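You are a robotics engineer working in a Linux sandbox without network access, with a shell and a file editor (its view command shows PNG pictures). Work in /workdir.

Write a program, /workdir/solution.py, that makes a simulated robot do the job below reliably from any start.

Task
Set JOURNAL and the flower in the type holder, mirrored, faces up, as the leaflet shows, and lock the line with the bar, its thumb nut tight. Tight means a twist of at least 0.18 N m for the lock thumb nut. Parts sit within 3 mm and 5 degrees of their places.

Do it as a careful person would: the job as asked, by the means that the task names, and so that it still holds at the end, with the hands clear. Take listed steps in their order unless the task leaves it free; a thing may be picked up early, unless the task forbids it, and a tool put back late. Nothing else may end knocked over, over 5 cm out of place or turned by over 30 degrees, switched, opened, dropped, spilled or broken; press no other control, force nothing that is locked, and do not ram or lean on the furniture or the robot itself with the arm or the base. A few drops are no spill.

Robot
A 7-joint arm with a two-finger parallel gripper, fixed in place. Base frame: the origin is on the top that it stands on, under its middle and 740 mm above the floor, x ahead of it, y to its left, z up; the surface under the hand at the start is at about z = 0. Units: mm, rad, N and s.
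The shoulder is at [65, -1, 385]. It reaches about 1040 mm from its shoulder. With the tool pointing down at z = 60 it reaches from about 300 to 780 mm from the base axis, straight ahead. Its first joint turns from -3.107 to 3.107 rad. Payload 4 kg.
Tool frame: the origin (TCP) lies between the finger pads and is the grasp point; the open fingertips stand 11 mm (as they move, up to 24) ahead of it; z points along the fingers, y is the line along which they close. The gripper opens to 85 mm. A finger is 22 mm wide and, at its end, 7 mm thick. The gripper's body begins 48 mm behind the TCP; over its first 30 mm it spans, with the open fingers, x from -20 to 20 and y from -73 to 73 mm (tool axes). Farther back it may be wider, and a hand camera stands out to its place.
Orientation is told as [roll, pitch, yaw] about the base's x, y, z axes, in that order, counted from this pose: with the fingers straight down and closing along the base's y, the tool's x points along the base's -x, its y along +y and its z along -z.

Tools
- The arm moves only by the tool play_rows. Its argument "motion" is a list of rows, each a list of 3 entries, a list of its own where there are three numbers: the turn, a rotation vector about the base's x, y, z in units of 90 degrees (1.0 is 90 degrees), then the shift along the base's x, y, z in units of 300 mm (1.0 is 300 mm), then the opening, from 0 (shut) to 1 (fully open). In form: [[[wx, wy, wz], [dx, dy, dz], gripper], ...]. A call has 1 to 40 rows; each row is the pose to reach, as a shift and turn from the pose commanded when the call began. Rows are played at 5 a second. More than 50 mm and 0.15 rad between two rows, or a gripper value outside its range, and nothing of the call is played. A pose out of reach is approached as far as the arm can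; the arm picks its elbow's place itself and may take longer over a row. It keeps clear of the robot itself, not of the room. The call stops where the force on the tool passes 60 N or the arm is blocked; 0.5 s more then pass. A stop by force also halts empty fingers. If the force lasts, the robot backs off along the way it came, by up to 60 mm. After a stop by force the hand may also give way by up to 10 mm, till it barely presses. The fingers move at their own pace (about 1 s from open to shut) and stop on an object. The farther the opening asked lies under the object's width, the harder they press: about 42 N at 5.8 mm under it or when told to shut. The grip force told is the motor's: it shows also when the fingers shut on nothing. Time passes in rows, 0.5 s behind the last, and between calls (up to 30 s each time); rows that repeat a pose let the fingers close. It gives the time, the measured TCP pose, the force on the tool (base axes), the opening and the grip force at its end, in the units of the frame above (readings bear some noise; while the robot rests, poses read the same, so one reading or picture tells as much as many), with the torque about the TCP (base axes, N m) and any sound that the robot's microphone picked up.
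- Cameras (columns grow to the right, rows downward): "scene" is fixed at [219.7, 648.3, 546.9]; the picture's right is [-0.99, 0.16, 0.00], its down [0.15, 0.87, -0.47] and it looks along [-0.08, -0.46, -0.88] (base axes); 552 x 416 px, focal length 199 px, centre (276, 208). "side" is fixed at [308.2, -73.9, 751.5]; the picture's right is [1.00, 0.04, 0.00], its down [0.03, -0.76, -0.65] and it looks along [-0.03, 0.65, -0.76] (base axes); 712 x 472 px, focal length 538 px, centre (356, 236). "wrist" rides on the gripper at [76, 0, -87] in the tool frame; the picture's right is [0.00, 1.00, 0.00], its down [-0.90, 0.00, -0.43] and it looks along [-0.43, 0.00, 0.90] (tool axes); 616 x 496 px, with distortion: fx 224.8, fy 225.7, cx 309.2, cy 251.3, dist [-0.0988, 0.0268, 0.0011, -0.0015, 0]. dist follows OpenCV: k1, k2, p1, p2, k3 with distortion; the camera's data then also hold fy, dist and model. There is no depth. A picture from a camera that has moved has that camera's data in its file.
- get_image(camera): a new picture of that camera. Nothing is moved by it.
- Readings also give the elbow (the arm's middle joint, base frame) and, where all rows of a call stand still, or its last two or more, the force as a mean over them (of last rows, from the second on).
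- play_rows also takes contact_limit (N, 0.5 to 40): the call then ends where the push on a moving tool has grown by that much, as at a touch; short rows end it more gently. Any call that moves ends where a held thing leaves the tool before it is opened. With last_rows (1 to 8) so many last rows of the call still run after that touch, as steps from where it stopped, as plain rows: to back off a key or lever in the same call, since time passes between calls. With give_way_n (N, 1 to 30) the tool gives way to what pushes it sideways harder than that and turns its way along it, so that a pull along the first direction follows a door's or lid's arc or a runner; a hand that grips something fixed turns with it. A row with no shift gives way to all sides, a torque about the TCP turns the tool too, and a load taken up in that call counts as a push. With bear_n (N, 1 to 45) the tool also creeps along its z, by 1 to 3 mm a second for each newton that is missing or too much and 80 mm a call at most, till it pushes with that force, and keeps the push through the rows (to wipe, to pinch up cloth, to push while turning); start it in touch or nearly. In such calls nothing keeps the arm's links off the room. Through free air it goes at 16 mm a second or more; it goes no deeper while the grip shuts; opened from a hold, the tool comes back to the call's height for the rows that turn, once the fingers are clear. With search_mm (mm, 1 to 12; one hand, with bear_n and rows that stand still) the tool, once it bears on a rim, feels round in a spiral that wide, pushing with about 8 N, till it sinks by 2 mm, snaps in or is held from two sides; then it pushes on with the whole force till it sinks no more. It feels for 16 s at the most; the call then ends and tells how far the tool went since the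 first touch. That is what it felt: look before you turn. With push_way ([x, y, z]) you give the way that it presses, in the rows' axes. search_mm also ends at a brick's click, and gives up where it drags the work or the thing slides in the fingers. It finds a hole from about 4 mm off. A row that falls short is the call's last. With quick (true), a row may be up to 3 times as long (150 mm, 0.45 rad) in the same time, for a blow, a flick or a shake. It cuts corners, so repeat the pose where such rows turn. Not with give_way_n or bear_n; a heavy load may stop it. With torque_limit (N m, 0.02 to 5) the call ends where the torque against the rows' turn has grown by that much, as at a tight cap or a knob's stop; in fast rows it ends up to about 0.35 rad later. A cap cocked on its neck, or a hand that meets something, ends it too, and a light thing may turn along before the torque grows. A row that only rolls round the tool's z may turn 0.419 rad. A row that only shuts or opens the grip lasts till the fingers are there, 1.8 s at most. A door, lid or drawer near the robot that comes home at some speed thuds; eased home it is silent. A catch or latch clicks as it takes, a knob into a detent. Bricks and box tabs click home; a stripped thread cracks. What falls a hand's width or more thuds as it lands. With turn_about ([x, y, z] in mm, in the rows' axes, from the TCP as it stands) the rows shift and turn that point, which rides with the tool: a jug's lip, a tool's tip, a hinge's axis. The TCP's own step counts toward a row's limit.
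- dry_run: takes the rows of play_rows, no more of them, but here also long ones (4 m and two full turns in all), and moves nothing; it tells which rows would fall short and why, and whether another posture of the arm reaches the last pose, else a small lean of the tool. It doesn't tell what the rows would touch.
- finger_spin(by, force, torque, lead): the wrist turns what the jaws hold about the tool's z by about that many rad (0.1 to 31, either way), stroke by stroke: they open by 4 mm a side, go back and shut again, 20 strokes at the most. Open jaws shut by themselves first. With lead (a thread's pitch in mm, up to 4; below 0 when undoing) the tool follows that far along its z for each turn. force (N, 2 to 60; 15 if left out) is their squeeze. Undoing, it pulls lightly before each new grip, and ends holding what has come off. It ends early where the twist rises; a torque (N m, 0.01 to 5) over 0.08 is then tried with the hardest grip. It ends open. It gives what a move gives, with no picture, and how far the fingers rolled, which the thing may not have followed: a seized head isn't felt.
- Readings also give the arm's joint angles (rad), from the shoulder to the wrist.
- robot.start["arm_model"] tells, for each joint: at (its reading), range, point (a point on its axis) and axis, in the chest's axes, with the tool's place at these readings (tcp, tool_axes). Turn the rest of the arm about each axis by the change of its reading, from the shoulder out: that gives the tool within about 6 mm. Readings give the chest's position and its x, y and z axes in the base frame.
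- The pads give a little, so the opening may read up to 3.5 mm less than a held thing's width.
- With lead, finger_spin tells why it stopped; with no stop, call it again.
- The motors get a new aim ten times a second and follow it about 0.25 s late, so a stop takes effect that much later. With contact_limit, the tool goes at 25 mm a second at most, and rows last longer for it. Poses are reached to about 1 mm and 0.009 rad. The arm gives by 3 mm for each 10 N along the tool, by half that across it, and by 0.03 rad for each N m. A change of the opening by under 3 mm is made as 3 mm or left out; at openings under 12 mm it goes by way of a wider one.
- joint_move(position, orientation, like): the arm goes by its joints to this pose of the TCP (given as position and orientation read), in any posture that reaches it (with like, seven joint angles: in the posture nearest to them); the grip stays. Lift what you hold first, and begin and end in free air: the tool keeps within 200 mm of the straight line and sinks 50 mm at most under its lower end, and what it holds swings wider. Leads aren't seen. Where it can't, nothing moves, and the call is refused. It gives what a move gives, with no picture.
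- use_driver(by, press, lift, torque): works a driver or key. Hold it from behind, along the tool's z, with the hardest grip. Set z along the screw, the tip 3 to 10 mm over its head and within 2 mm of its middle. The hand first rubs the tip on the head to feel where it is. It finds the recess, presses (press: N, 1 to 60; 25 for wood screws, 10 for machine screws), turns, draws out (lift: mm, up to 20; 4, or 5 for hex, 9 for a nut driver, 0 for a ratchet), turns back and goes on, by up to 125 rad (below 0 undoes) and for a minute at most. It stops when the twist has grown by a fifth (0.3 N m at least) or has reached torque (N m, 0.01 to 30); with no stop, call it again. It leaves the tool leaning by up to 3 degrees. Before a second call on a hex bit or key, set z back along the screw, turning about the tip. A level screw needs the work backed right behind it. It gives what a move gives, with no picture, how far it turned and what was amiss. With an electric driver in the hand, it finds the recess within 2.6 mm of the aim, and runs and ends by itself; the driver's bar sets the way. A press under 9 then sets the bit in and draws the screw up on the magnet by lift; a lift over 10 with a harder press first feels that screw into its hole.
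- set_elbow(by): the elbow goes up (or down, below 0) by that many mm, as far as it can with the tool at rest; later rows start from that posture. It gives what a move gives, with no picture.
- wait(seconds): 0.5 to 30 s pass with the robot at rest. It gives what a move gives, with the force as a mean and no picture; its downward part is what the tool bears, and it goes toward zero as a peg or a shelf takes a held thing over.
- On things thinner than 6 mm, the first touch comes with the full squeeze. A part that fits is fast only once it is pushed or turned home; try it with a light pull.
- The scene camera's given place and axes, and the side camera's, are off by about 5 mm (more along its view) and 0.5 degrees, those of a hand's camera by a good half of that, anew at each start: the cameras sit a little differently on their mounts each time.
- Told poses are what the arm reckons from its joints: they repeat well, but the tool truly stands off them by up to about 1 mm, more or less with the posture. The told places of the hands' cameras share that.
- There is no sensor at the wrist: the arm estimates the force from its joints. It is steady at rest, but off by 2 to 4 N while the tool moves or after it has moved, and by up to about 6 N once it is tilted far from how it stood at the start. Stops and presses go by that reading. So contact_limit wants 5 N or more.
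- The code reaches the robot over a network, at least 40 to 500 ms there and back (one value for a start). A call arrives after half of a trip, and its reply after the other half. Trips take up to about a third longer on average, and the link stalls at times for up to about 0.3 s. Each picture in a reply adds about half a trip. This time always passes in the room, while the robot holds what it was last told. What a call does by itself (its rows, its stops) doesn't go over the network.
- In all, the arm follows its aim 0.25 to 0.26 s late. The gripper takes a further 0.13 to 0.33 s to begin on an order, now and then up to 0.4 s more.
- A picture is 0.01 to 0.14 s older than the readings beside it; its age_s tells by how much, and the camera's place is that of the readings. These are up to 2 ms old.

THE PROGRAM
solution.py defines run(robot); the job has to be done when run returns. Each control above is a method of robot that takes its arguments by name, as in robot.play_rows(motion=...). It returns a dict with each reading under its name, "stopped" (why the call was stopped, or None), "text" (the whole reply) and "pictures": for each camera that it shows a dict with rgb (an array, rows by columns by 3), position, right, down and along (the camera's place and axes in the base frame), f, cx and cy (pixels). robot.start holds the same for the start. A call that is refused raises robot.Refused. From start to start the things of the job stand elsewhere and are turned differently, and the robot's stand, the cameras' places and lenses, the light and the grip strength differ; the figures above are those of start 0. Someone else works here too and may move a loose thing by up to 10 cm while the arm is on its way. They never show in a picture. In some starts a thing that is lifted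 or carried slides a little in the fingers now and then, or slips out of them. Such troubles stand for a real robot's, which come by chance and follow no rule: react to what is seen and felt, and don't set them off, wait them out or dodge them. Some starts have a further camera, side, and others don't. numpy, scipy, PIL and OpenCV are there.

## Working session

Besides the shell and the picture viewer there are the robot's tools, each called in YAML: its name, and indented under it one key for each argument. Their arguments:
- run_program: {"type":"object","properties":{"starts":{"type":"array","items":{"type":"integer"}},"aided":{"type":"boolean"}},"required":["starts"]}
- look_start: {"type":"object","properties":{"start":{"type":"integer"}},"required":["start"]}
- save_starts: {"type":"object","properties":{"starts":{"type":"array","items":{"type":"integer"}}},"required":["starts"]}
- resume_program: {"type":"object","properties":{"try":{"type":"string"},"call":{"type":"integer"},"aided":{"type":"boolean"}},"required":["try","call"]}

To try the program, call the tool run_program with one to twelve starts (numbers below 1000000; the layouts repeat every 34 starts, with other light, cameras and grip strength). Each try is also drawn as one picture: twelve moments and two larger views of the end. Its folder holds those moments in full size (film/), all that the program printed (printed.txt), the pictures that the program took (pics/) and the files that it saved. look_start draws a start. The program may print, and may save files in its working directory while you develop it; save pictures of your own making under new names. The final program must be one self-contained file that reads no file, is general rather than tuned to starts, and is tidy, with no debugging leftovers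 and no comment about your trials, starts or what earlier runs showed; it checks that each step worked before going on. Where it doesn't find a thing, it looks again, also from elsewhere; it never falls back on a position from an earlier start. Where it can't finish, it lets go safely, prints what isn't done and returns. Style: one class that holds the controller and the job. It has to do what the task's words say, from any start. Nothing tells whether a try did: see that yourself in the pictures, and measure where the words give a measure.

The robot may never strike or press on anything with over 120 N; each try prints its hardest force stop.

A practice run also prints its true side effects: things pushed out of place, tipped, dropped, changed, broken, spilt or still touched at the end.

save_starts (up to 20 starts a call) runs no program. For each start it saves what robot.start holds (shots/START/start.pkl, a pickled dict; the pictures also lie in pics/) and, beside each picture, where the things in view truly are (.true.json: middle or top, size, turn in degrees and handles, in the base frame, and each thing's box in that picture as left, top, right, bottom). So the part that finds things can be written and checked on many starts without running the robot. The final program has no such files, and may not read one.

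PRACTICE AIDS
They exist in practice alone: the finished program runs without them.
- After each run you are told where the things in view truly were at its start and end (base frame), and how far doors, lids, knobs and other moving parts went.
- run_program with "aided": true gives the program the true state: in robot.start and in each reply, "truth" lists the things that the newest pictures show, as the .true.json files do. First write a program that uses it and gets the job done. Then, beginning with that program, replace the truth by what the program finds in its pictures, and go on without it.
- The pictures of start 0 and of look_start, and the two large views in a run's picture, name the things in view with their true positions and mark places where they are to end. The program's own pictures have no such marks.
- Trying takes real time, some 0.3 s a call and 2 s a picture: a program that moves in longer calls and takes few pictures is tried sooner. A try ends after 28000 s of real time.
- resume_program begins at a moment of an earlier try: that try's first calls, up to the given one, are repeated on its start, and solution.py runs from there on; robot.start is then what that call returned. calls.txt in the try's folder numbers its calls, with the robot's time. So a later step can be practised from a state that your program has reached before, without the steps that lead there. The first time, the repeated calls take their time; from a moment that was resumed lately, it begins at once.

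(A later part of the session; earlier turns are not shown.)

View /workdir/v/a.png

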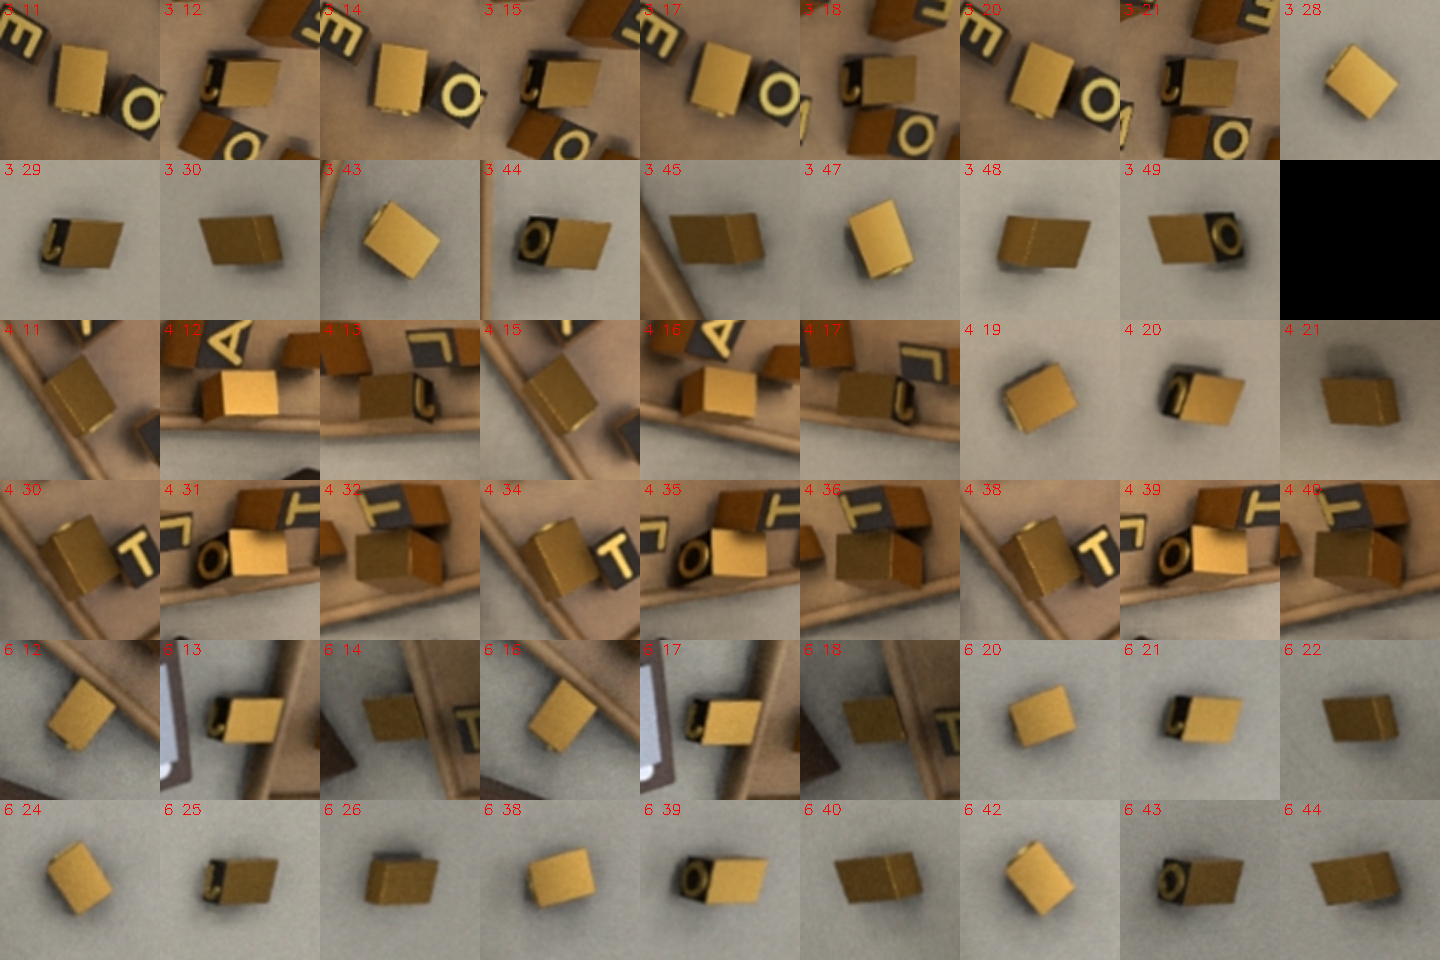

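```bash
cd /workdir && sed -n '150,236p' runs/017_start3/log.txt | grep -v ' pic \|SUSPECTS' | sed 's/ F \[[^]]*\]//' | cut -c1-165
```

```text
   INSPECT True [0.95, 0.94, 0.93, 0.93] ('type', (21, 17, 11)) ('(90.6 -185.8 -0.0|61.3 t0.0)', 'TRUE letter j type(91.5 -185.4 -0.0|-119.6 t0.0) tilt 90 top 11.0')
   SEARCH J None missing ['J'] ('type', (21, 17, 11))
   PLAN ('type', (21, 17, 11)) lean 0.00 turn 0 fits
140 268s  travel [604.3, 105.4, 102.3] e[ 0.5  0.2 -0.6] o 31.1 0.1 j7 0.7 
141 270s  feel<pick [603.5, 104.0, 59.7] e[ 0.3 -0.1 -0.2] o 31.1 0.1 j7 0.7 
142 273s  feel<pick [591.7, 82.8, 27.9] e[ 0.3 -0.1 -0.1] o 31.1 0.1 j7 0.7 
143 274s  set_grip<pick [591.8, 82.9, 27.9] e[ 0.4 -0.  -0.1] o 17.0 24.6 j7 0.7 
   FREE_SPOT (81.4 -188.2 10.5|15.4 t90.0) (547.8 60.0 25.6|15.0 t52.8)
145 279s  travel<carry [548.4, 59.3, 39.8] e[ 0.6 -0.7  0.2] o 17.0 24.8 j7 1.0 
146 281s  feel<lower [548.2, 60.0, 26.1] e[ 0.4 -0.  12.5] o 16.6 25.0 j7 1.0 ["stopped in row 8: the force on the tool changed by as much as was asked; the commande
147 282s  lower<put_down [547.5, 59.5, 26.0] e[-0.3 -0.5 -0.4] o 16.6 24.9 j7 1.0 
   LOWER 0.5
148 283s  set_grip<let_go [547.6, 59.6, 26.0] e[-0.2 -0.4 -0.4] o 27.4 0.2 j7 1.0 
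149 284s  let_go<put_down [527.8, 54.0, 91.4] e[-0.7 -0.9 -0.1] o 27.4 0.0 j7 1.0 
150 286s  travel<search [528.6, 54.3, 150.1] e[ 0.1 -0.6  0.1] o 27.4 0.1 j7 1.2 
152 289s  travel<search [539.9, 62.9, 179.5] e[-0.3  0.2 -0.5] o 27.4 0.1 j7 2.3 
   SEARCH J (75.5 -189.4 -0.0|-163.8 t0.0) missing [] None
   PLAN J lean 0.00 turn 180 fits
155 293s  travel [544.1, 59.1, 111.6] e[-0.8 -0.2  0.4] o 33.3 0.1 j7 2.4 
   SIGHT J True [0.84, 0.96] (74.9 -189.6 -0.0|-163.8 t0.0) TRUE (75.6 -189.5 -0.0|-164.6 t0.0) tilt 0
157 295s  feel<pick [568.1, 65.6, 76.0] e[-0.3 -0.4 -0.2] o 32.9 0.0 j7 2.4 
158 298s  feel<pick [568.1, 65.6, 36.2] e[-0.3 -0.4 -0. ] o 32.9 0.0 j7 2.4 
159 299s  set_grip<pick [568.1, 65.5, 36.3] e[-0.3 -0.5  0.1] o 16.6 24.4 j7 2.4 
160 302s  travel<carry [569.2, 99.6, 52.0] e[ -4.1 -90.9  -0.8] o 16.6 24.8 j7 3.1 ['out of reach, approached as far as the arm can: row 8 (row 8: joint 7 at its end
161 304s  feel<lower [570.4, 99.4, 36.3] e[ 1.2 -0.2  3.1] o 16.6 24.8 j7 3.1 ["stopped in row 8: the force on the tool changed by as much as was asked; the commande
162 305s  lower<drop_off [569.2, 99.5, 36.2] e[ 0.  -0.1 -0.3] o 16.6 25.1 j7 3.1 
   LOWER 0.1
163 306s  set_grip<let_go [569.2, 99.5, 36.1] e[ 0.  -0.1 -0.4] o 27.4 0.0 j7 3.1 
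164 308s  let_go<drop_off [569.3, 99.6, 111.5] e[-0.  0.  0.] o 27.4 0.1 j7 3.1 
165 309s  travel<search [568.8, 99.8, 150.0] e[-0.5  0.2  0. ] o 26.6 0.0 j7 3.1 
167 311s  travel<search [534.8, 93.2, 179.4] e[ 0.1  0.3 -0.6] o 27.4 0.0 j7 2.1 
   SEARCH J (75.2 -154.3 -0.0|-118.8 t0.0) missing [] None
   PLAN J lean 0.00 turn 180 fits
170 316s  travel [556.6, 79.3, 110.9] e[-0.1 -0.1 -0.3] o 33.3 0.1 j7 3.1 
   SIGHT J True [0.87, 0.96] (75.1 -154.5 -0.0|-118.7 t0.0) TRUE (76.3 -154.5 -0.0|-119.6 t0.0) tilt 0
172 319s  feel<pick [569.0, 100.8, 76.5] e[ 0.3 -0.3  0.3] o 33.3 0.0 j7 3.1 
173 322s  feel<pick [568.6, 101.3, 36.4] e[-0.1  0.2  0.2] o 33.3 0.0 j7 3.1 
174 323s  set_grip<pick [568.7, 101.3, 36.6] e[-0.   0.2  0.4] o 16.6 25.1 j7 3.1 
175 324s  travel<carry [568.5, 100.8, 52.5] e[ -4.8 -89.7  -0.3] o 16.6 25.2 j7 3.1 ['out of reach, approached as far as the arm can: row 2 (row 2: joint 7 at its en
176 326s  feel<lower [568.3, 100.8, 36.8] e[-0.2  0.   3.6] o 16.6 24.6 j7 3.1 ["stopped in row 8: the force on the tool changed by as much as was asked; the command
177 327s  lower<drop_off [568.4, 100.8, 36.8] e[-0.1  0.  -0.2] o 16.6 25.6 j7 3.1 
   LOWER 0.6
178 329s  set_grip<let_go [568.4, 100.7, 36.7] e[-0.1 -0.1 -0.3] o 27.4 0.1 j7 3.1 
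179 330s  let_go<drop_off [568.1, 100.2, 112.0] e[-0.3 -0.7  0. ] o 26.6 0.1 j7 3.1 
180 331s  travel<search [568.7, 100.7, 150.0] e[ 0.3 -0.2  0. ] o 27.4 0.0 j7 3.1 
182 333s  travel<search [534.1, 93.5, 180.0] e[-0.2 -0.3  0. ] o 27.4 0.2 j7 2.1 
   SEARCH J (74.0 -154.5 -0.0|-118.0 t0.0) missing [] None
184 dry would fall short: row 8, 9 (row 8: joint 7 at its end (1 is at the shoulder); short by 19.0 mm and 0.017 rad; another posture of the arm reaches the last pos
   PLAN J lean 0.00 turn 0 fits
186 341s  travel [579.7, 122.6, 110.7] e[ 0.2 -0.5 -0.5] o 32.9 0.0 j7 -0.1 
   SIGHT J True [0.8, 0.89] (74.4 -154.4 -0.0|-119.1 t0.0) TRUE (74.3 -154.6 -0.0|-118.6 t0.0) tilt 0
188 343s  feel<pick [567.8, 101.4, 75.7] e[-0.3  0.3 -0.5] o 33.3 0.1 j7 -0.1 
189 346s  feel<pick [568.2, 101.0, 35.8] e[ 0.1 -0.1 -0.4] o 33.3 0.0 j7 -0.1 
190 348s  set_grip<pick [568.2, 101.0, 35.8] e[ 0.1 -0.1 -0.4] o 16.6 24.9 j7 -0.1 
191 352s  travel<carry [573.1, 190.5, 52.1] e[-0.2 -0.  -0.7] o 16.6 25.0 j7 1.9 
192 354s  travel<carry [573.4, 256.2, 106.4] e[-0.3  0.7  0.1] o 16.6 24.3 j7 1.9 
   GAUGE J [0.84] (77.6 0.7 70.1|-0.3 t0.1) held [-1.11  0.   36.23] TRUE (79.4 0.5 71.0|0.4 t0.0) tilt 0 dev [-1.78  0.2  -0.83]
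194 355s  set_type [575.1, 255.5, 91.8] e[ 0.3 -0.  -0.5] o 16.6 25.1 j7 1.9 
195 357s  feel<lower [575.2, 255.6, 75.6] e[0.4 0.1 2.3] o 16.6 24.3 j7 1.9 
196 358s  lower<set_type [575.2, 255.6, 75.7] e[ 0.4  0.1 -0.1] o 16.6 24.9 j7 1.9 
   LOWER -0.7
   GAUGE J [0.85] (79.7 0.1 39.9|0.3 t0.1) held [-0.79  0.   35.78] TRUE (80.4 0.5 40.0|0.4 t0.0) tilt 0 dev [-0.66 -0.4  -0.08]
198 360s  feel<set_type [582.4, 255.4, 75.8] e[-0.1 -0.1 -0.4] o 16.6 24.6 j7 1.9 
199 361s  set_grip<let_go [582.4, 255.4, 75.7] e[-0.1 -0.1 -0.5] o 27.4 0.1 j7 1.9 
200 363s  let_go<set_type [582.5, 255.8, 151.3] e[-0.   0.3  0.1] o 26.6 0.0 j7 1.9 
   PLAN J lean 0.00 turn 0 fits
202 364s  travel [556.8, 255.7, 151.4] e[0.1 0.1 0.1] o 32.9 0.0 j7 1.8 
   SIGHT J True [0.95, 0.95] (86.8 0.1 40.0|-0.2 t0.0) TRUE (87.4 0.5 40.0|0.4 t0.0) tilt 0
===== O
   PLAN O lean 0.10 turn 0 fits
205 366s  travel [725.1, 251.7, 113.7] e[-0.1 -0.4 -0.6] o 32.9 0.0 j7 2.3 
   SIGHT O True [0.9, 0.95] (269.0 -1.6 5.0|1.8 t0.0) TRUE (269.4 -1.4 5.0|1.4 t0.0) tilt 0
207 369s  feel<pick [753.1, 252.8, 81.4] e[-0.4  0.3 -0.6] o 32.9 0.0 j7 2.5 
208 371s  feel<pick [757.4, 252.0, 41.7] e[-0.1 -0.6 -0.5] o 32.9 0.1 j7 2.5 
```

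```bash
cd /workdir && sed -n '237,$p' runs/017_start3/log.txt | grep 'FAKE\|PLAN\|SIGHT\|FREE\|LOWER\|SEARCH\|INSPECT\|CHECK\|set_grip<pick\|=====' | sed 's/ F \[[^]]*\]//' | cut -c1-165 | head -52
```

```text
209 373s  set_grip<pick [757.9, 253.3, 42.8] e[0.4 0.7 0.6] o 16.6 24.5 j7 2.5 
FAKE drop O (99.9 -23.9 94.1|-16.0 t70.9)
   CHECK_LINE [0.97] ['J']
   INSPECT True [0.92, 0.92, 0.92, 0.92] ('type', (21, 15, 17)) ('(184.7 -105.3 -0.0|72.2 t0.0)', 'TRUE letter o type(185.0 -104.9 -0.0|69.4 t0.0) tilt 90 top 17.0')
   SEARCH O None missing ['O'] ('type', (21, 15, 17))
   PLAN ('type', (21, 15, 17)) lean 0.00 turn 180 STAGE
236 413s  set_grip<pick [678.4, 149.8, 27.6] e[-0.2  0.2  0.8] o 17.0 24.8 j7 0.5 
   FREE_SPOT (91.5 -185.4 -0.0|-149.6 t0.0) (585.0 70.0 26.8|30.0 t0.0)
   LOWER 0.9
   INSPECT True [0.94, 0.94, 0.94, 0.93] ('type', (21, 15, 17)) ('(90.2 -185.8 -0.0|-147.0 t0.0)', 'TRUE letter o type(90.5 -185.5 -0.0|-149.6 t0.0) tilt 90 top 17.0
   SEARCH O None missing ['O'] ('type', (21, 15, 17))
   PLAN ('type', (21, 15, 17)) lean 0.00 turn 180 fits
260 449s  set_grip<pick [568.6, 60.9, 25.8] e[-0.3  0.7  0.2] o 16.6 24.2 j7 1.2 
   FREE_SPOT (99.0 -192.8 10.5|135.4 t90.0) (610.6 44.4 28.1|-45.0 t37.3)
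   LOWER 1.7
   SEARCH O (103.2 -198.9 -0.0|-43.9 t0.0) missing [] None
   PLAN O lean 0.00 turn 0 fits
   SIGHT O True [0.82, 0.92] (103.6 -199.0 -0.0|-45.1 t0.0) TRUE (103.6 -199.4 -0.0|135.4 t0.0) tilt 0
276 475s  set_grip<pick [593.8, 59.1, 36.5] e[-0.5  0.1  0.3] o 16.6 25.0 j7 -0.3 
   LOWER 0.0
   PLAN O lean 0.00 turn 90 STAGE
   SIGHT O True [0.96, 0.96] (73.2 0.2 40.0|-92.1 t0.0) TRUE (73.4 0.4 40.0|-179.6 t0.0) tilt 0
292 497s  set_grip<pick [567.4, 256.0, 76.5] e[-0.4  0.3  0.2] o 17.0 24.2 j7 -0.1 
   FREE_SPOT (91.5 -185.4 -0.0|-14.6 t0.0) (585.0 70.0 36.2|75.0 t0.0)
   LOWER 0.2
   PLAN O lean 0.00 turn 0 fits
   SIGHT O True [0.83, 0.96] (91.5 -184.7 -0.0|-105.4 t0.0) TRUE (91.5 -184.4 -0.0|-104.6 t0.0) tilt 0
304 519s  set_grip<pick [586.0, 74.6, 35.9] e[ 0.   0.2 -0.3] o 17.0 24.9 j7 -1.3 
   LOWER -0.4
   PLAN O lean 0.00 turn 90 STAGE
   SIGHT O True [0.97, 0.97] (73.5 0.6 40.0|-89.2 t0.0) TRUE (74.4 0.4 40.0|-0.6 t0.0) tilt 0
320 542s  set_grip<pick [567.9, 255.8, 76.0] e[-0.2 -0.3 -0.3] o 17.0 24.7 j7 -0.1 
   FREE_SPOT (91.5 -185.4 -0.0|-14.6 t0.0) (585.0 70.0 36.2|75.0 t0.0)
   LOWER -0.2
   PLAN O lean 0.00 turn 0 fits
   SIGHT O True [0.88, 0.93] (91.5 -184.8 -0.0|-107.3 t0.0) TRUE (91.5 -184.4 -0.0|75.4 t0.0) tilt 0
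332 565s  set_grip<pick [586.2, 74.1, 35.8] e[ 0.  -0.2 -0.4] o 17.0 24.5 j7 -1.3 
   LOWER -0.5
   PLAN O lean 0.00 turn 90 STAGE
   SIGHT O True [0.97, 0.97] (73.6 0.4 40.0|-91.7 t0.0) TRUE (74.4 0.4 40.0|179.4 t0.0) tilt 0
348 588s  set_grip<pick [568.2, 255.8, 76.5] e[-0.  -0.1  0.2] o 16.6 24.9 j7 -0.1 
   FREE_SPOT (91.5 -185.4 -0.0|-14.6 t0.0) (585.0 70.0 36.2|75.0 t0.0)
   LOWER 9.7
   PLAN O lean 0.00 turn 0 fits
   SIGHT O True [0.77, 0.81] (90.0 -187.7 9.8|-106.6 t0.0) TRUE (91.5 -184.4 -0.0|-104.6 t0.0) tilt 0
360 610s  set_grip<pick [584.5, 70.9, 46.9] e[-0.1 -0.5  0.8] o 0.0 14.9 j7 -1.3 
361 612s  set_grip<pick [584.6, 70.6, 46.1] e[-0.  -0.8  0. ] o 32.9 0.0 j7 -1.3 
   PLAN O lean 0.00 turn 180 fits
   SIGHT O True [0.72, 0.85] (90.8 -182.5 9.8|-102.8 t0.0) TRUE (91.5 -184.4 -0.0|-104.6 t0.0) tilt 0
368 626s  set_grip<pick [585.7, 76.4, 47.1] e[ 0.5 -0.2  1. ] o 0.0 15.1 j7 1.2 
369 628s  set_grip<pick [584.8, 76.6, 46.3] e[-0.4 -0.   0.2] o 32.9 0.1 j7 1.2 
   PLAN O lean -0.20 turn 0 fits
```

```bash
cd /workdir && wc -l core.py && sed -n 1,420p core.py
```

```text
1069 core.py
"""Sets JOURNAL and the flower in the type holder and locks the line with the bar and its thumb nut."""
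from itertools import product
from types import SimpleNamespace as Record

import cv2
import numpy as np
from scipy.ndimage import binary_opening, distance_transform_edt, map_coordinates, maximum_filter
from scipy.optimize import least_squares
from scipy.spatial.transform import Rotation

# ---------------------------------------------------------------- poses (4 x 4, mm)


def wrap(angle):
    return (angle + np.pi) % (2 * np.pi) - np.pi


def pose(at=(0, 0, 0), turn=(0, 0, 0)):
    result = np.eye(4)
    result[:3, :3], result[:3, 3] = Rotation.from_rotvec(turn).as_matrix(), at
    return result


def shift(x=0.0, y=0.0, z=0.0):
    return pose((x, y, z))


def upright(at, yaw):
    return pose(at, (0, 0, yaw))


def hand(at, yaw, lean=0.0):
    """The tool, fingers down, its camera on the side yaw, the fingers leaning toward that side."""
    return upright(at, yaw) @ pose(turn=(0, -lean, 0)) @ pose(turn=(np.pi, 0, 0))


def apply(frame, points):
    return np.asarray(points, float) @ frame[:3, :3].T + frame[:3, 3]


def turn_of(frame):
    return Rotation.from_matrix(frame[:3, :3]).as_rotvec()


def yaw_of(frame):
    return np.arctan2(frame[1, 0], frame[0, 0])


def distance(a, b):
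    return np.linalg.norm((a - b)[:3, 3])


def raised(frame, by):
    return shift(z=by) @ frame


def blend(a, b, share):
    result = pose(turn=share * turn_of(b @ inv(a))) @ a
    result[:3, 3] = a[:3, 3] + share * (b - a)[:3, 3]
    return result


inv = np.linalg.inv
SHOULDER = np.array([60.0, 0.0, 385.0])
WRIST_BEHIND_TCP = 309.5


def bearing(point):
    return np.arctan2(point[1] - SHOULDER[1], point[0] - SHOULDER[0])


def wrist_twist(tool):
    """About the angle of the last joint with the elbow up."""
    return wrap(yaw_of(tool) - bearing(apply(tool, (0, 0, -WRIST_BEHIND_TCP))))


def stretch(tool):
    return np.linalg.norm(apply(tool, (0, 0, -WRIST_BEHIND_TCP)) - SHOULDER)


def strain(tool):
    """A cost that grows toward the ends of the arm's reach and of the last joint's range."""
    twist, far = abs(wrist_twist(tool)), stretch(tool)
    return 0.04 * twist ** 2 + 0.05 * max(0, far - 712, 280 - far) + 10 * (twist > 2.75 or not 250 < far < 730)


# ---------------------------------------------------------------- the things, in their own frames


def box(x, y, z):
    return np.array([[a, b, c] for a in x for b in y for c in z], float)


def block(length, width, height, margin=0):
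    x, y = length / 2 + margin, width / 2 + margin
    return box((-x, x), (-y, y), (0, height))


def ring(radius, z, x=0.0, y=0.0, count=24):
    t = np.arange(count) * 2 * np.pi / count
    return np.c_[x + radius * np.cos(t), y + radius * np.sin(t), np.full(count, z)]


def arc(radius, x, y, first, last):
    return [(x + radius * np.cos(t), y + radius * np.sin(t)) for t in np.radians(np.linspace(first, last, 13))]


def type_shape(width, lines=(), dots=()):
    body = block(width, 17, 23)
    gold = [np.vstack([ring(1.4, 23, *a, 8), ring(1.4, 23, *b, 8)]) for line in lines for a, b in zip(line, line[1:])]
    gold += [ring(radius, 23, x, y) for radius, x, y in dots]
    blobs = [(body, BRASS), (body[1::2], FACE)] + [(points, GOLD) for points in gold]
    return Record(size=(width, 17, 23), half=(width / 2 + 1, 9.5), level=23, weights=(0.5, 0.5, 6), blobs=blobs)


def fallen_shape(size, colour, weights, on_side=False):
    """A part that has fallen over; a type on its side has its face toward +x."""
    return Record(size=size, half=(size[0] / 2 + 14, size[1] / 2 + 7), level=size[2], weights=weights, on_side=on_side,
                  blobs=[(block(*size), colour)])


def face(shape, weights):
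    return Record(half=(shape.size[0] / 2 - 0.3, 8.2), level=shape.level, weights=weights, blobs=shape.blobs)


# Pictures are compared in tints: log red/green, log green/blue and a little log brightness, against the background's.
TINT = np.array([[1, -1, 0], [0, 1, -1], [0, 0.15, 0]], np.float32).T
WOOD, STEEL, LABEL, NAVY = (0.22, 0.08, -0.17), (-0.06, -0.15, -0.07), (0.02, 0, -0.02), (-0.22, -0.42, -0.17)
BEECH, BRASS, FACE, GOLD = (0.14, 0.1, -0.04), (0.25, 0.48, -0.11), (-0.11, -0.18, -0.11), (-0.05, 0.33, 0.08)

# The holder's x runs from the stud to the closed end; the label lies on its -y side.
HOLDER = Record(half=(128, 44), level=28, weights=(1, 1, 1), blobs=[
    (box((-119.5, 119.5), (-34.6, 34.6), (0, 28)), WOOD), (box((26, 100.3), (-31.2, -18.9), (28,)), LABEL),
    (box((-94.2, -30.3), (-15, 15), (28, 43)), STEEL), (box((-30.3, 103.2), (-15, 15), (28, 50)), STEEL)])
CASE = Record(half=(112, 95), level=11, weights=(1, 0, 0), blobs=[(box((-100, 100), (-82.5, 82.5), (0, 11)), BEECH)])
SHAPES = {
    "J": type_shape(11.1, [[(-2.55, 5.6)] + arc(3, 0.45, -2.6, 180, 360)]),
    "O": type_shape(16.4, [arc(5.7, 0, 0, 0, 180), arc(5.7, 0, 0, 180, 360)]),
    "U": type_shape(15, [[(-5, 5.7)] + arc(5, 0, -0.9, 180, 360) + [(5, 5.7)]]),
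    "R": type_shape(14, [[(4.3, -5.7), (4.3, 5.5)] + arc(3, -1.3, 2.5, 90, 270) + [(4.3, -0.5)], [(-0.5, -0.5), (-4.3, -6)]]),
    "N": type_shape(15.7, [[(-5.3, 5.7), (-5.3, -5.7), (5.3, 5.7), (5.3, -5.7)]]),
    "A": type_shape(17.3, [[(-6.3, -5.9), (0, 5.5), (6.3, -5.9)], [(-4.4, -2.6), (4.4, -2.6)]]),
    "L": type_shape(12, [[(2.6, 5.7), (2.6, -5.7), (-4.1, -5.7)]]),
    "flower": type_shape(19, dots=[(1.75, 0, 0)] + [(2.25, x, y) for x, y, _ in ring(4.9, 0, count=6)]),
    "D": type_shape(14, [[(4.4, -5.7), (4.4, 5.7)] + arc(5.7, 0.7, 0, 90, 270) + [(4.4, -5.7)]]),
    "E": type_shape(13, [[(-3.7, 5.7), (3.7, 5.7), (3.7, -5.7), (-3.7, -5.7)], [(-2.5, 0), (3.7, 0)]]),
    "T": type_shape(13, [[(-4.6, 5.7), (4.6, 5.7)], [(0, 5.7), (0, -5.7)]]),
    "bar": Record(size=(59.5, 16.6, 9), half=(37, 15), level=9, weights=(1, 1, 0.5), blobs=[
        (box((-29.75, 29.75), (-8.3, 8.3), (0, 9)), NAVY), (ring(3.3, 9, -10), (-0.05, -0.15, -0.25))]),
    "nut": Record(size=(24.5, 24.5, 12), half=(19, 19), level=12, weights=(1, 1, 0.4), blobs=[
        (ring(12.25, 12), (-0.04, -0.14, -0.03)), (ring(3.1, 12), (-0.01, -0.05, -0.22))]),
}
LINE = ["J", "O", "U", "R", "N", "A", "L", "flower"]
SPARES = ["D", "E", "T"]
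TYPES = LINE + SPARES
# Fallen things go by their kind and size; which letter a fallen type bears is seen once it stands again.
FALLEN = {("type", size): fallen_shape(size, BRASS, (0, 1, 0.7), size[2] < 23)
          for width in (15, 11, 13, 17, 19) for size in ((21, 17, width), (21, width, 17), (width, 17, 23))}
FALLEN["bar", (9, 59.5, 16.6)] = fallen_shape((9, 59.5, 16.6), NAVY, (1, 1, 0.5))
FALLEN["nut", (12, 24.5, 24.5)] = fallen_shape((12, 24.5, 24.5), STEEL, (1, 1, 0.4))
SHAPES.update(FALLEN)
# How parts look between the fingers, and in the channel, where their outlines are lost.
IN_HAND = {name: face(SHAPES[name], (0, 1, 1.5)) for name in LINE}
IN_HAND.update(bar=SHAPES["bar"], nut=Record(half=(8, 8), level=12, weights=(0, 0, 1), blobs=[(ring(3.1, 12), (0, 0, -0.2))]))
FACES = {name: face(SHAPES[name], (0.5, 0.5, 6)) for name in TYPES}
IN_HOLDER = dict(FACES, bar=SHAPES["bar"], nut=Record(half=(16, 19), level=12, weights=(1, 1, 2), blobs=[
    (box((-49, 40), (-34, 34), (-21,)), WOOD), (box((-24, 40), (-15, 15), (-21, -6)), STEEL), (box((-20, 40), (-8.3, 8.3), (0,)), NAVY),
    (ring(12.25, 12), (-0.04, -0.14, 0)), (ring(3.4, 12), (-0.04, -0.14, -0.15)), (ring(2.3, 12), (-0.04, -0.14, 0))]))
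SYMMETRY = {"O": np.pi / 2, "N": np.pi, "flower": np.pi}
FLOOR, STUD, STUD_TOP = 40, -70.2, 60
SEATS = {name: shift(x, 0, FLOOR) for name, x in zip(LINE + ["bar"], (87.1, 73.3, 57.4, 42.8, 27.7, 10.9, -3.9, -19.5, STUD + 9.9))}
SEATS["nut"] = shift(STUD, 0, FLOOR + 9)
HOLDER_BOXES = [(0, 0, (239, 69.2, 28)), (36.5, 0, (133.6, 30, 50)), (-62.2, 0, (64, 30, 43)), (STUD, 0, (6, 6, STUD_TOP))]
CASE_BOXES = [(0, 0, (200, 165, 5)), (97, 0, (6, 165, 11)), (-97, 0, (6, 165, 11)), (0, 79.5, (200, 6, 11)), (0, -79.5, (200, 6, 11))]
ROBOT_BASE = (shift(12.5, 45), (205, 350, 100))
MAP_REACH, MAP_STEP = 1000, 5
CLEARANCE = 10
HOVER = shift(-25, 0, -75)

# ---------------------------------------------------------------- grasps


def tip_reach(opening):
    return np.interp(opening, (0, 25, 35, 60, 85), (24, 23.6, 22.8, 18.6, 11))


def hand_points(opening):
    """Points all over the outside of the hand, in the tool's frame."""
    y, tip, across = opening / 2, tip_reach(opening), np.linspace(-11, 11, 5)
    fingers = [box(across, (y, y + 4, y + 7), (tip,)), box(across, (y, y + 13), tip - np.array([9, 18, 27])),
               box((-15, 0, 15), (y + 20,), (tip - 35,)), box((-18, 0, 18), (min(y + 32, 70), min(y + 43, 73)), (tip - 50, tip - 75))]
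    fingers = np.vstack(fingers)
    camera, wrist = box((-55, -20, 40, 70, 100), (-40, 0, 40), (-82, -125)), [ring(50, z, count=8) for z in (-190, -260, -340)]
    return np.vstack([fingers, fingers * [1, -1, 1], camera, *wrist])


def overhang(name, tool):
    """How far the fingers stand out beyond the face of a type that is to meet its neighbour."""
    return apply(tool, box((-11, 11), (0,), (12, 24)))[:, 0].max() - SHAPES[name].size[0] / 2


def plain_grasps(name):
    """Ways to take a part, in its own frame; with those that fit it can go straight to its seat."""
    length, width, tall = SHAPES[name].size
    height = 12.5 if name in TYPES else 4 if name == "bar" else max(3, tall - 17)
    for turn in degrees(0, 345, 15) if name == "nut" else degrees(0, 270, 90):
        lengthwise = name != "nut" and abs(np.sin(turn)) > 0.5
        span = length if lengthwise else width
        for lean in 0.05 * np.arange(-14, 15):
            tool, slight = hand((0, 0, 0), 0, lean), abs(lean) < 0.16
            tips = apply(tool, box((-11, 11), (0,), (tip_reach(span),)))
            low = tips[tips[:, 2].argmin()]
            x = -tips[:, 0].mean() if slight else -low[0] - 4 * np.sign(lean)
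            tool = upright((0, 0, 0), turn) @ shift(x, 0, height - low[2]) @ tool
            if slight and not lengthwise and name in LINE[1:]:
                tool = shift(-overhang(name, tool) - 1) @ tool
            fits = not lengthwise and {"bar": slight, "nut": lean == 0}.get(name, name not in FALLEN)
            yield Record(tool=tool, lean=lean, span=span, fits=fits, tipped=np.eye(4))


def righting_grasps(name):
    """Ways to take a fallen part and tip it over its -x edge, with the fingertips off the table before and after."""
    shape = FALLEN[name]
    length, width, tall = shape.size
    angle, ways = (np.pi / 2, ((np.pi, 0.92), (0, -0.65))) if shape.on_side else (0.92, ((0, 0),))
    for turn, lean in ways:
        z = 2.5 + 11 * np.sin(abs(lean)) if lean else tall / 2 - 4
        x = (2.5 + 11 * np.sin(angle - abs(lean)) - z * np.cos(angle)) / np.sin(angle) - length / 2
        yield Record(tool=hand((x, 0, z), turn, lean) @ shift(z=-tip_reach(width)), lean=0, span=width, fits=True,
                     tipped=pose((-length / 2, 0, 0), (0, -angle, 0)) @ shift(length / 2))


def grasps(name):
    return [*plain_grasps(name), *(righting_grasps(name) if name in FALLEN else ())]


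# ---------------------------------------------------------------- pictures


def project(view, points, camera=None):
    q = apply(inv(view.camera if camera is None else camera), points)
    depth = np.maximum(q[..., 2], 0.42 * np.linalg.norm(q, axis=-1))
    x, y = q[..., 0] / depth, q[..., 1] / depth
    k1, k2, p1, p2, k3 = view.dist
    r = x * x + y * y
    gain = 1 + r * (k1 + r * (k2 + r * k3))
    bent = [x * gain + 2 * p1 * x * y + p2 * (r + 2 * x * x), y * gain + p1 * (r + 2 * y * y) + 2 * p2 * x * y]
    return np.stack(bent, -1) * view.focal + view.centre


def clear_of_hand(view, pixels):
    u, v = pixels[..., 0], pixels[..., 1]
    return (u > 2) & (u < 613) & (v > 3) & (v < view.last_row + 0.4 * np.maximum(abs(u - 309) - 90, 0))


def flatten(view, image, plane, half, step):
    """Resamples an image onto the x-y plane of a frame; also tells which cells the camera sees."""
    x, y = np.meshgrid(*(np.arange(-round(h / step), round(h / step) + 1) * step for h in half))
    pixels = project(view, apply(plane, np.stack([x, y, 0 * x], -1))).astype(np.float32)
    return cv2.remap(image, pixels, None, cv2.INTER_CUBIC, borderMode=cv2.BORDER_REPLICATE), clear_of_hand(view, pixels)


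def render(shape, eye, step):
    """How a shape, seen from the point eye, should look in the plane at its level."""
    size = np.round(np.array(shape.half) / step).astype(int)
    pattern = np.zeros((3 * (2 * size[1] + 1), 3 * (2 * size[0] + 1), 3), np.float32)
    for points, colour in shape.blobs:
        flat = eye[:2] + (points[:, :2] - eye[:2]) * ((shape.level - eye[2]) / (points[:, 2:] - eye[2]))
        corners = np.round(16 * (3 * (flat / step + size) + 1)).astype(np.int32)
        cv2.fillConvexPoly(pattern, cv2.convexHull(corners), colour, shift=4)
    return cv2.GaussianBlur(pattern, (0, 0), 2.5)[1::3, 1::3] * np.float32(shape.weights)


def softened(view, shape, near, step):
    pixel = distance(view.camera, near) / view.focal[0]
    return cv2.GaussianBlur(view.tint, (0, 0), max(0.3, 0.4 * step / pixel)) * np.float32(shape.weights)


def match(view, shape, near, reach, step, turns, count=1):
    """The best poses of a shape within reach of the pose near, turned about its z by one of the turns."""
    image, found = softened(view, shape, near, step), []
    for turn in turns:
        frame = near @ pose(turn=(0, 0, turn))
        pattern = render(shape, (inv(frame) @ view.camera)[:3, 3], step)
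        flat, seen = flatten(view, image, frame @ shift(z=shape.level), np.array(shape.half) + reach, step)
        score = cv2.matchTemplate(flat, pattern, cv2.TM_CCOEFF_NORMED)
        h, w = pattern.shape[0] // 2, pattern.shape[1] // 2
        score[cv2.blur(seen.astype(np.float32), pattern.shape[1::-1])[h:-h, w:-w] < 0.9] = -1
        for _ in range(count):
            r, c = np.unravel_index(score.argmax(), score.shape)
            found.append(Record(score=score[r, c], pose=frame @ shift((c - score.shape[1] // 2) * step, (r - score.shape[0] // 2) * step)))
            cv2.circle(score, (int(c), int(r)), min(h, w) * 2, -1, -1)
    best = []
    for f in sorted(found, key=lambda f: -f.score):
        if len(best) < count and all(distance(f.pose, b.pose) > 2 * min(shape.half) for b in best):
            best.append(f)
    return best


def refine(views, shape, near, freedom, step=0.5):
    """Polishes a match; freedom tells by how much it may shift (mm) and turn (rad) about the middle of its top."""
    freedom = np.array(freedom, float)
    free, top = freedom > 0, near @ shift(z=shape.level)
    images = [softened(view, shape, near, step) for view in views]

    def unit(image):
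        image = (image - image.mean((0, 1))).ravel().astype(float)
        return image / (np.linalg.norm(image) + 1e-9)

    def plane(x):
        change = np.zeros(6)
        change[free] = x * freedom[free]
        return top @ pose(change[:3], change[3:])

    def residuals(x):
        return np.concatenate([unit(flatten(view, image, plane(x), shape.half, step)[0]) - pattern
                               for view, image, pattern in zip(views, images, patterns)] + [0.02 * x])

    def slopes(x):
        return np.array([residuals(x + e) - residuals(x - e) for e in 0.03 * np.eye(len(x))]).T / 0.06

    x = np.zeros(free.sum())
    for _ in range(2):
        patterns = [unit(render(shape, (inv(plane(x)) @ view.camera)[:3, 3] + (0, 0, shape.level), step)) for view in views]
        fit = least_squares(residuals, x, slopes, max_nfev=12, xtol=1e-3, ftol=1e-4)
        x = fit.x
    return Record(score=1 - fit.cost / len(views), pose=plane(x) @ shift(z=-shape.level))


def degrees(first, last, step):
    return np.radians(np.arange(first, last + step / 2, step))


def spot_holder(view):
    below = shift(*view.camera[:2, 3])
    turns = np.r_[degrees(-8, 8, 2), degrees(172, 188, 2)]
    found = [match(view, HOLDER, f.pose, 40, 2.5, turns)[0] for f in match(view, HOLDER, below, 500, 7, degrees(0, 175, 7.5), 3)]
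    return max(found, key=lambda f: f.score * (250 < np.linalg.norm(f.pose[:2, 3]) < 800))


def brass_spots(view, near, reach, table):
    """Places on the table, round the point near, above which brass shows."""
    flat, seen = flatten(view, view.tint[..., 1], shift(*near[:2, 3], 22), (reach, reach), 2)
    brass = cv2.GaussianBlur(flat, (0, 0), 2) - table[1]
    peaks = np.argwhere((brass == maximum_filter(brass, 9)) & (brass > 0.2) & seen)
    return [shift(*(near[:2, 3] + 2 * peak[::-1] - reach)) for peak in peaks]


def read_types(view, spots):
    """The types that stand at these spots: name and pose."""
    found = []
    for spot in spots:
        guesses = [(name, match(view, SHAPES[name], spot, 15, 0.9, degrees(0, 345, 15))[0]) for name in TYPES]
        for name, guess in sorted(guesses, key=lambda g: -g[1].score)[:3]:
            f = refine([view], SHAPES[name], guess.pose, (3, 3, 0, 0, 0, 0.3), 0.8)
            found.append(((f.score + refine([view], FACES[name], f.pose, (1, 1, 0, 0, 0, 0.1), 0.8).score) / 2, name, f.pose))
    types = {}
    for score, name, place in sorted(found, key=lambda f: -f[0]):
        if score > 0.7 and name not in types and all(distance(place, other) > 10 for other in types.values()):
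            types[name] = place
    return types


def face_to_front(views, shape, place, table):
    """The pose of a type on its side, turned so that the less brassy of its ends lies toward +x."""
    length, width, tall = shape.size

    def brassiness(way):
        end = way @ pose((length / 2, 0, tall / 2), (0, np.pi / 2, 0))
        view = max(views, key=lambda v: (inv(end) @ v.camera)[2, 3])
        if (inv(end) @ view.camera)[2, 3] < 60:
            return 0.42
        tints = flatten(view, view.tint, end, (tall / 2 - 2, width / 2 - 2), 0.5)[0] - table
        return np.percentile(tints @ (1, 0.5, 0), 35)

    return min((place, place @ upright((0, 0, 0), np.pi)), key=brassiness)


def stands_out(view, shape, place, table):
    """Whether the middle of a shape at that place differs from the table in tint as it should."""
    top = flatten(view, view.tint[..., 1], place @ shift(z=shape.level), (5, 5), 1)[0]
    return (np.median(top) - table[1]) / shape.blobs[0][1][1] > 0.55


def holder_edges():
    """Points, outward normals and the sign of the change in brightness: the top's outline, the label, the screws."""
    points, normals, signs = [], [], []
    for (x0, x1), (y0, y1), z, sign in (((-119.55, 119.55), (-34.6, 34.6), 27.5, 1), ((26, 100.3), (-31.2, -18.9), 28.1, -1)):
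        corners = np.array([[x0, y0, z], [x1, y0, z], [x1, y1, z], [x0, y1, z]])
        for a, b in zip(corners, np.roll(corners, -1, 0)):
            length = np.linalg.norm(b - a)
            count = int(1.3 * np.sqrt(length))
            points.append(a + np.outer(np.linspace(3, length - 3, count), (b - a) / length))
            normals.append(np.tile(np.cross(b - a, (0, 0, 1)) / length, (count, 1)))
            signs += [sign] * count
    for x, y, z in box((-107.05, 107.05), (-25, 25), (29.2,)):
        points.append(ring(3.76, z, x, y, 12))
        normals.append(ring(1, 0, count=12))
        signs += [0] * 12
    return np.vstack(points), np.vstack(normals), np.array(signs)


def find_edges(view, camera, points, normals, signs, reach):
    """For each point the strongest edge within reach pixels along its normal: pixel, direction, whether there is one."""
    pixels = project(view, points, camera)
    along = project(view, points + 0.1 * np.cross(normals, (0, 0, 1)), camera) - pixels
    across = along[:, ::-1] * [1, -1] / np.linalg.norm(along, axis=1, keepdims=True)
    across *= np.sign(((project(view, points + normals, camera) - pixels) * across).sum(1, keepdims=True))
    steps = np.arange(-reach - 0.5, reach + 0.51, 0.25)
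    u, v = np.moveaxis(pixels[:, None] + steps[:, None] * across[:, None], -1, 0)
    image = cv2.GaussianBlur(view.rgb.astype(np.float32), (0, 0), 0.5)
    profile = np.stack([map_coordinates(image[..., k], [v, u], order=3) for k in range(3)], -1)
    change, steps = profile[:, 4:] - profile[:, :-4], steps[2:-2]
    slope = np.linalg.norm(change, axis=-1) * (change[..., 1] * signs[:, None] >= 0)
    peaks = slope[:, 1:-1] * (slope[:, 1:-1] >= slope[:, :-2]) * (slope[:, 1:-1] > slope[:, 2:])
    best = (peaks * np.exp(-(steps[1:-1] / reach) ** 2)).argmax(1)
    a, b, c = (slope[np.arange(len(points)), best + k] for k in range(3))
    offset = steps[best + 1] + 0.125 * (a - c) / np.minimum(a - 2 * b + c, -1e-6)
    return pixels + offset[:, None] * across, across, clear_of_hand(view, pixels) & (peaks.max(1) > 12)
```

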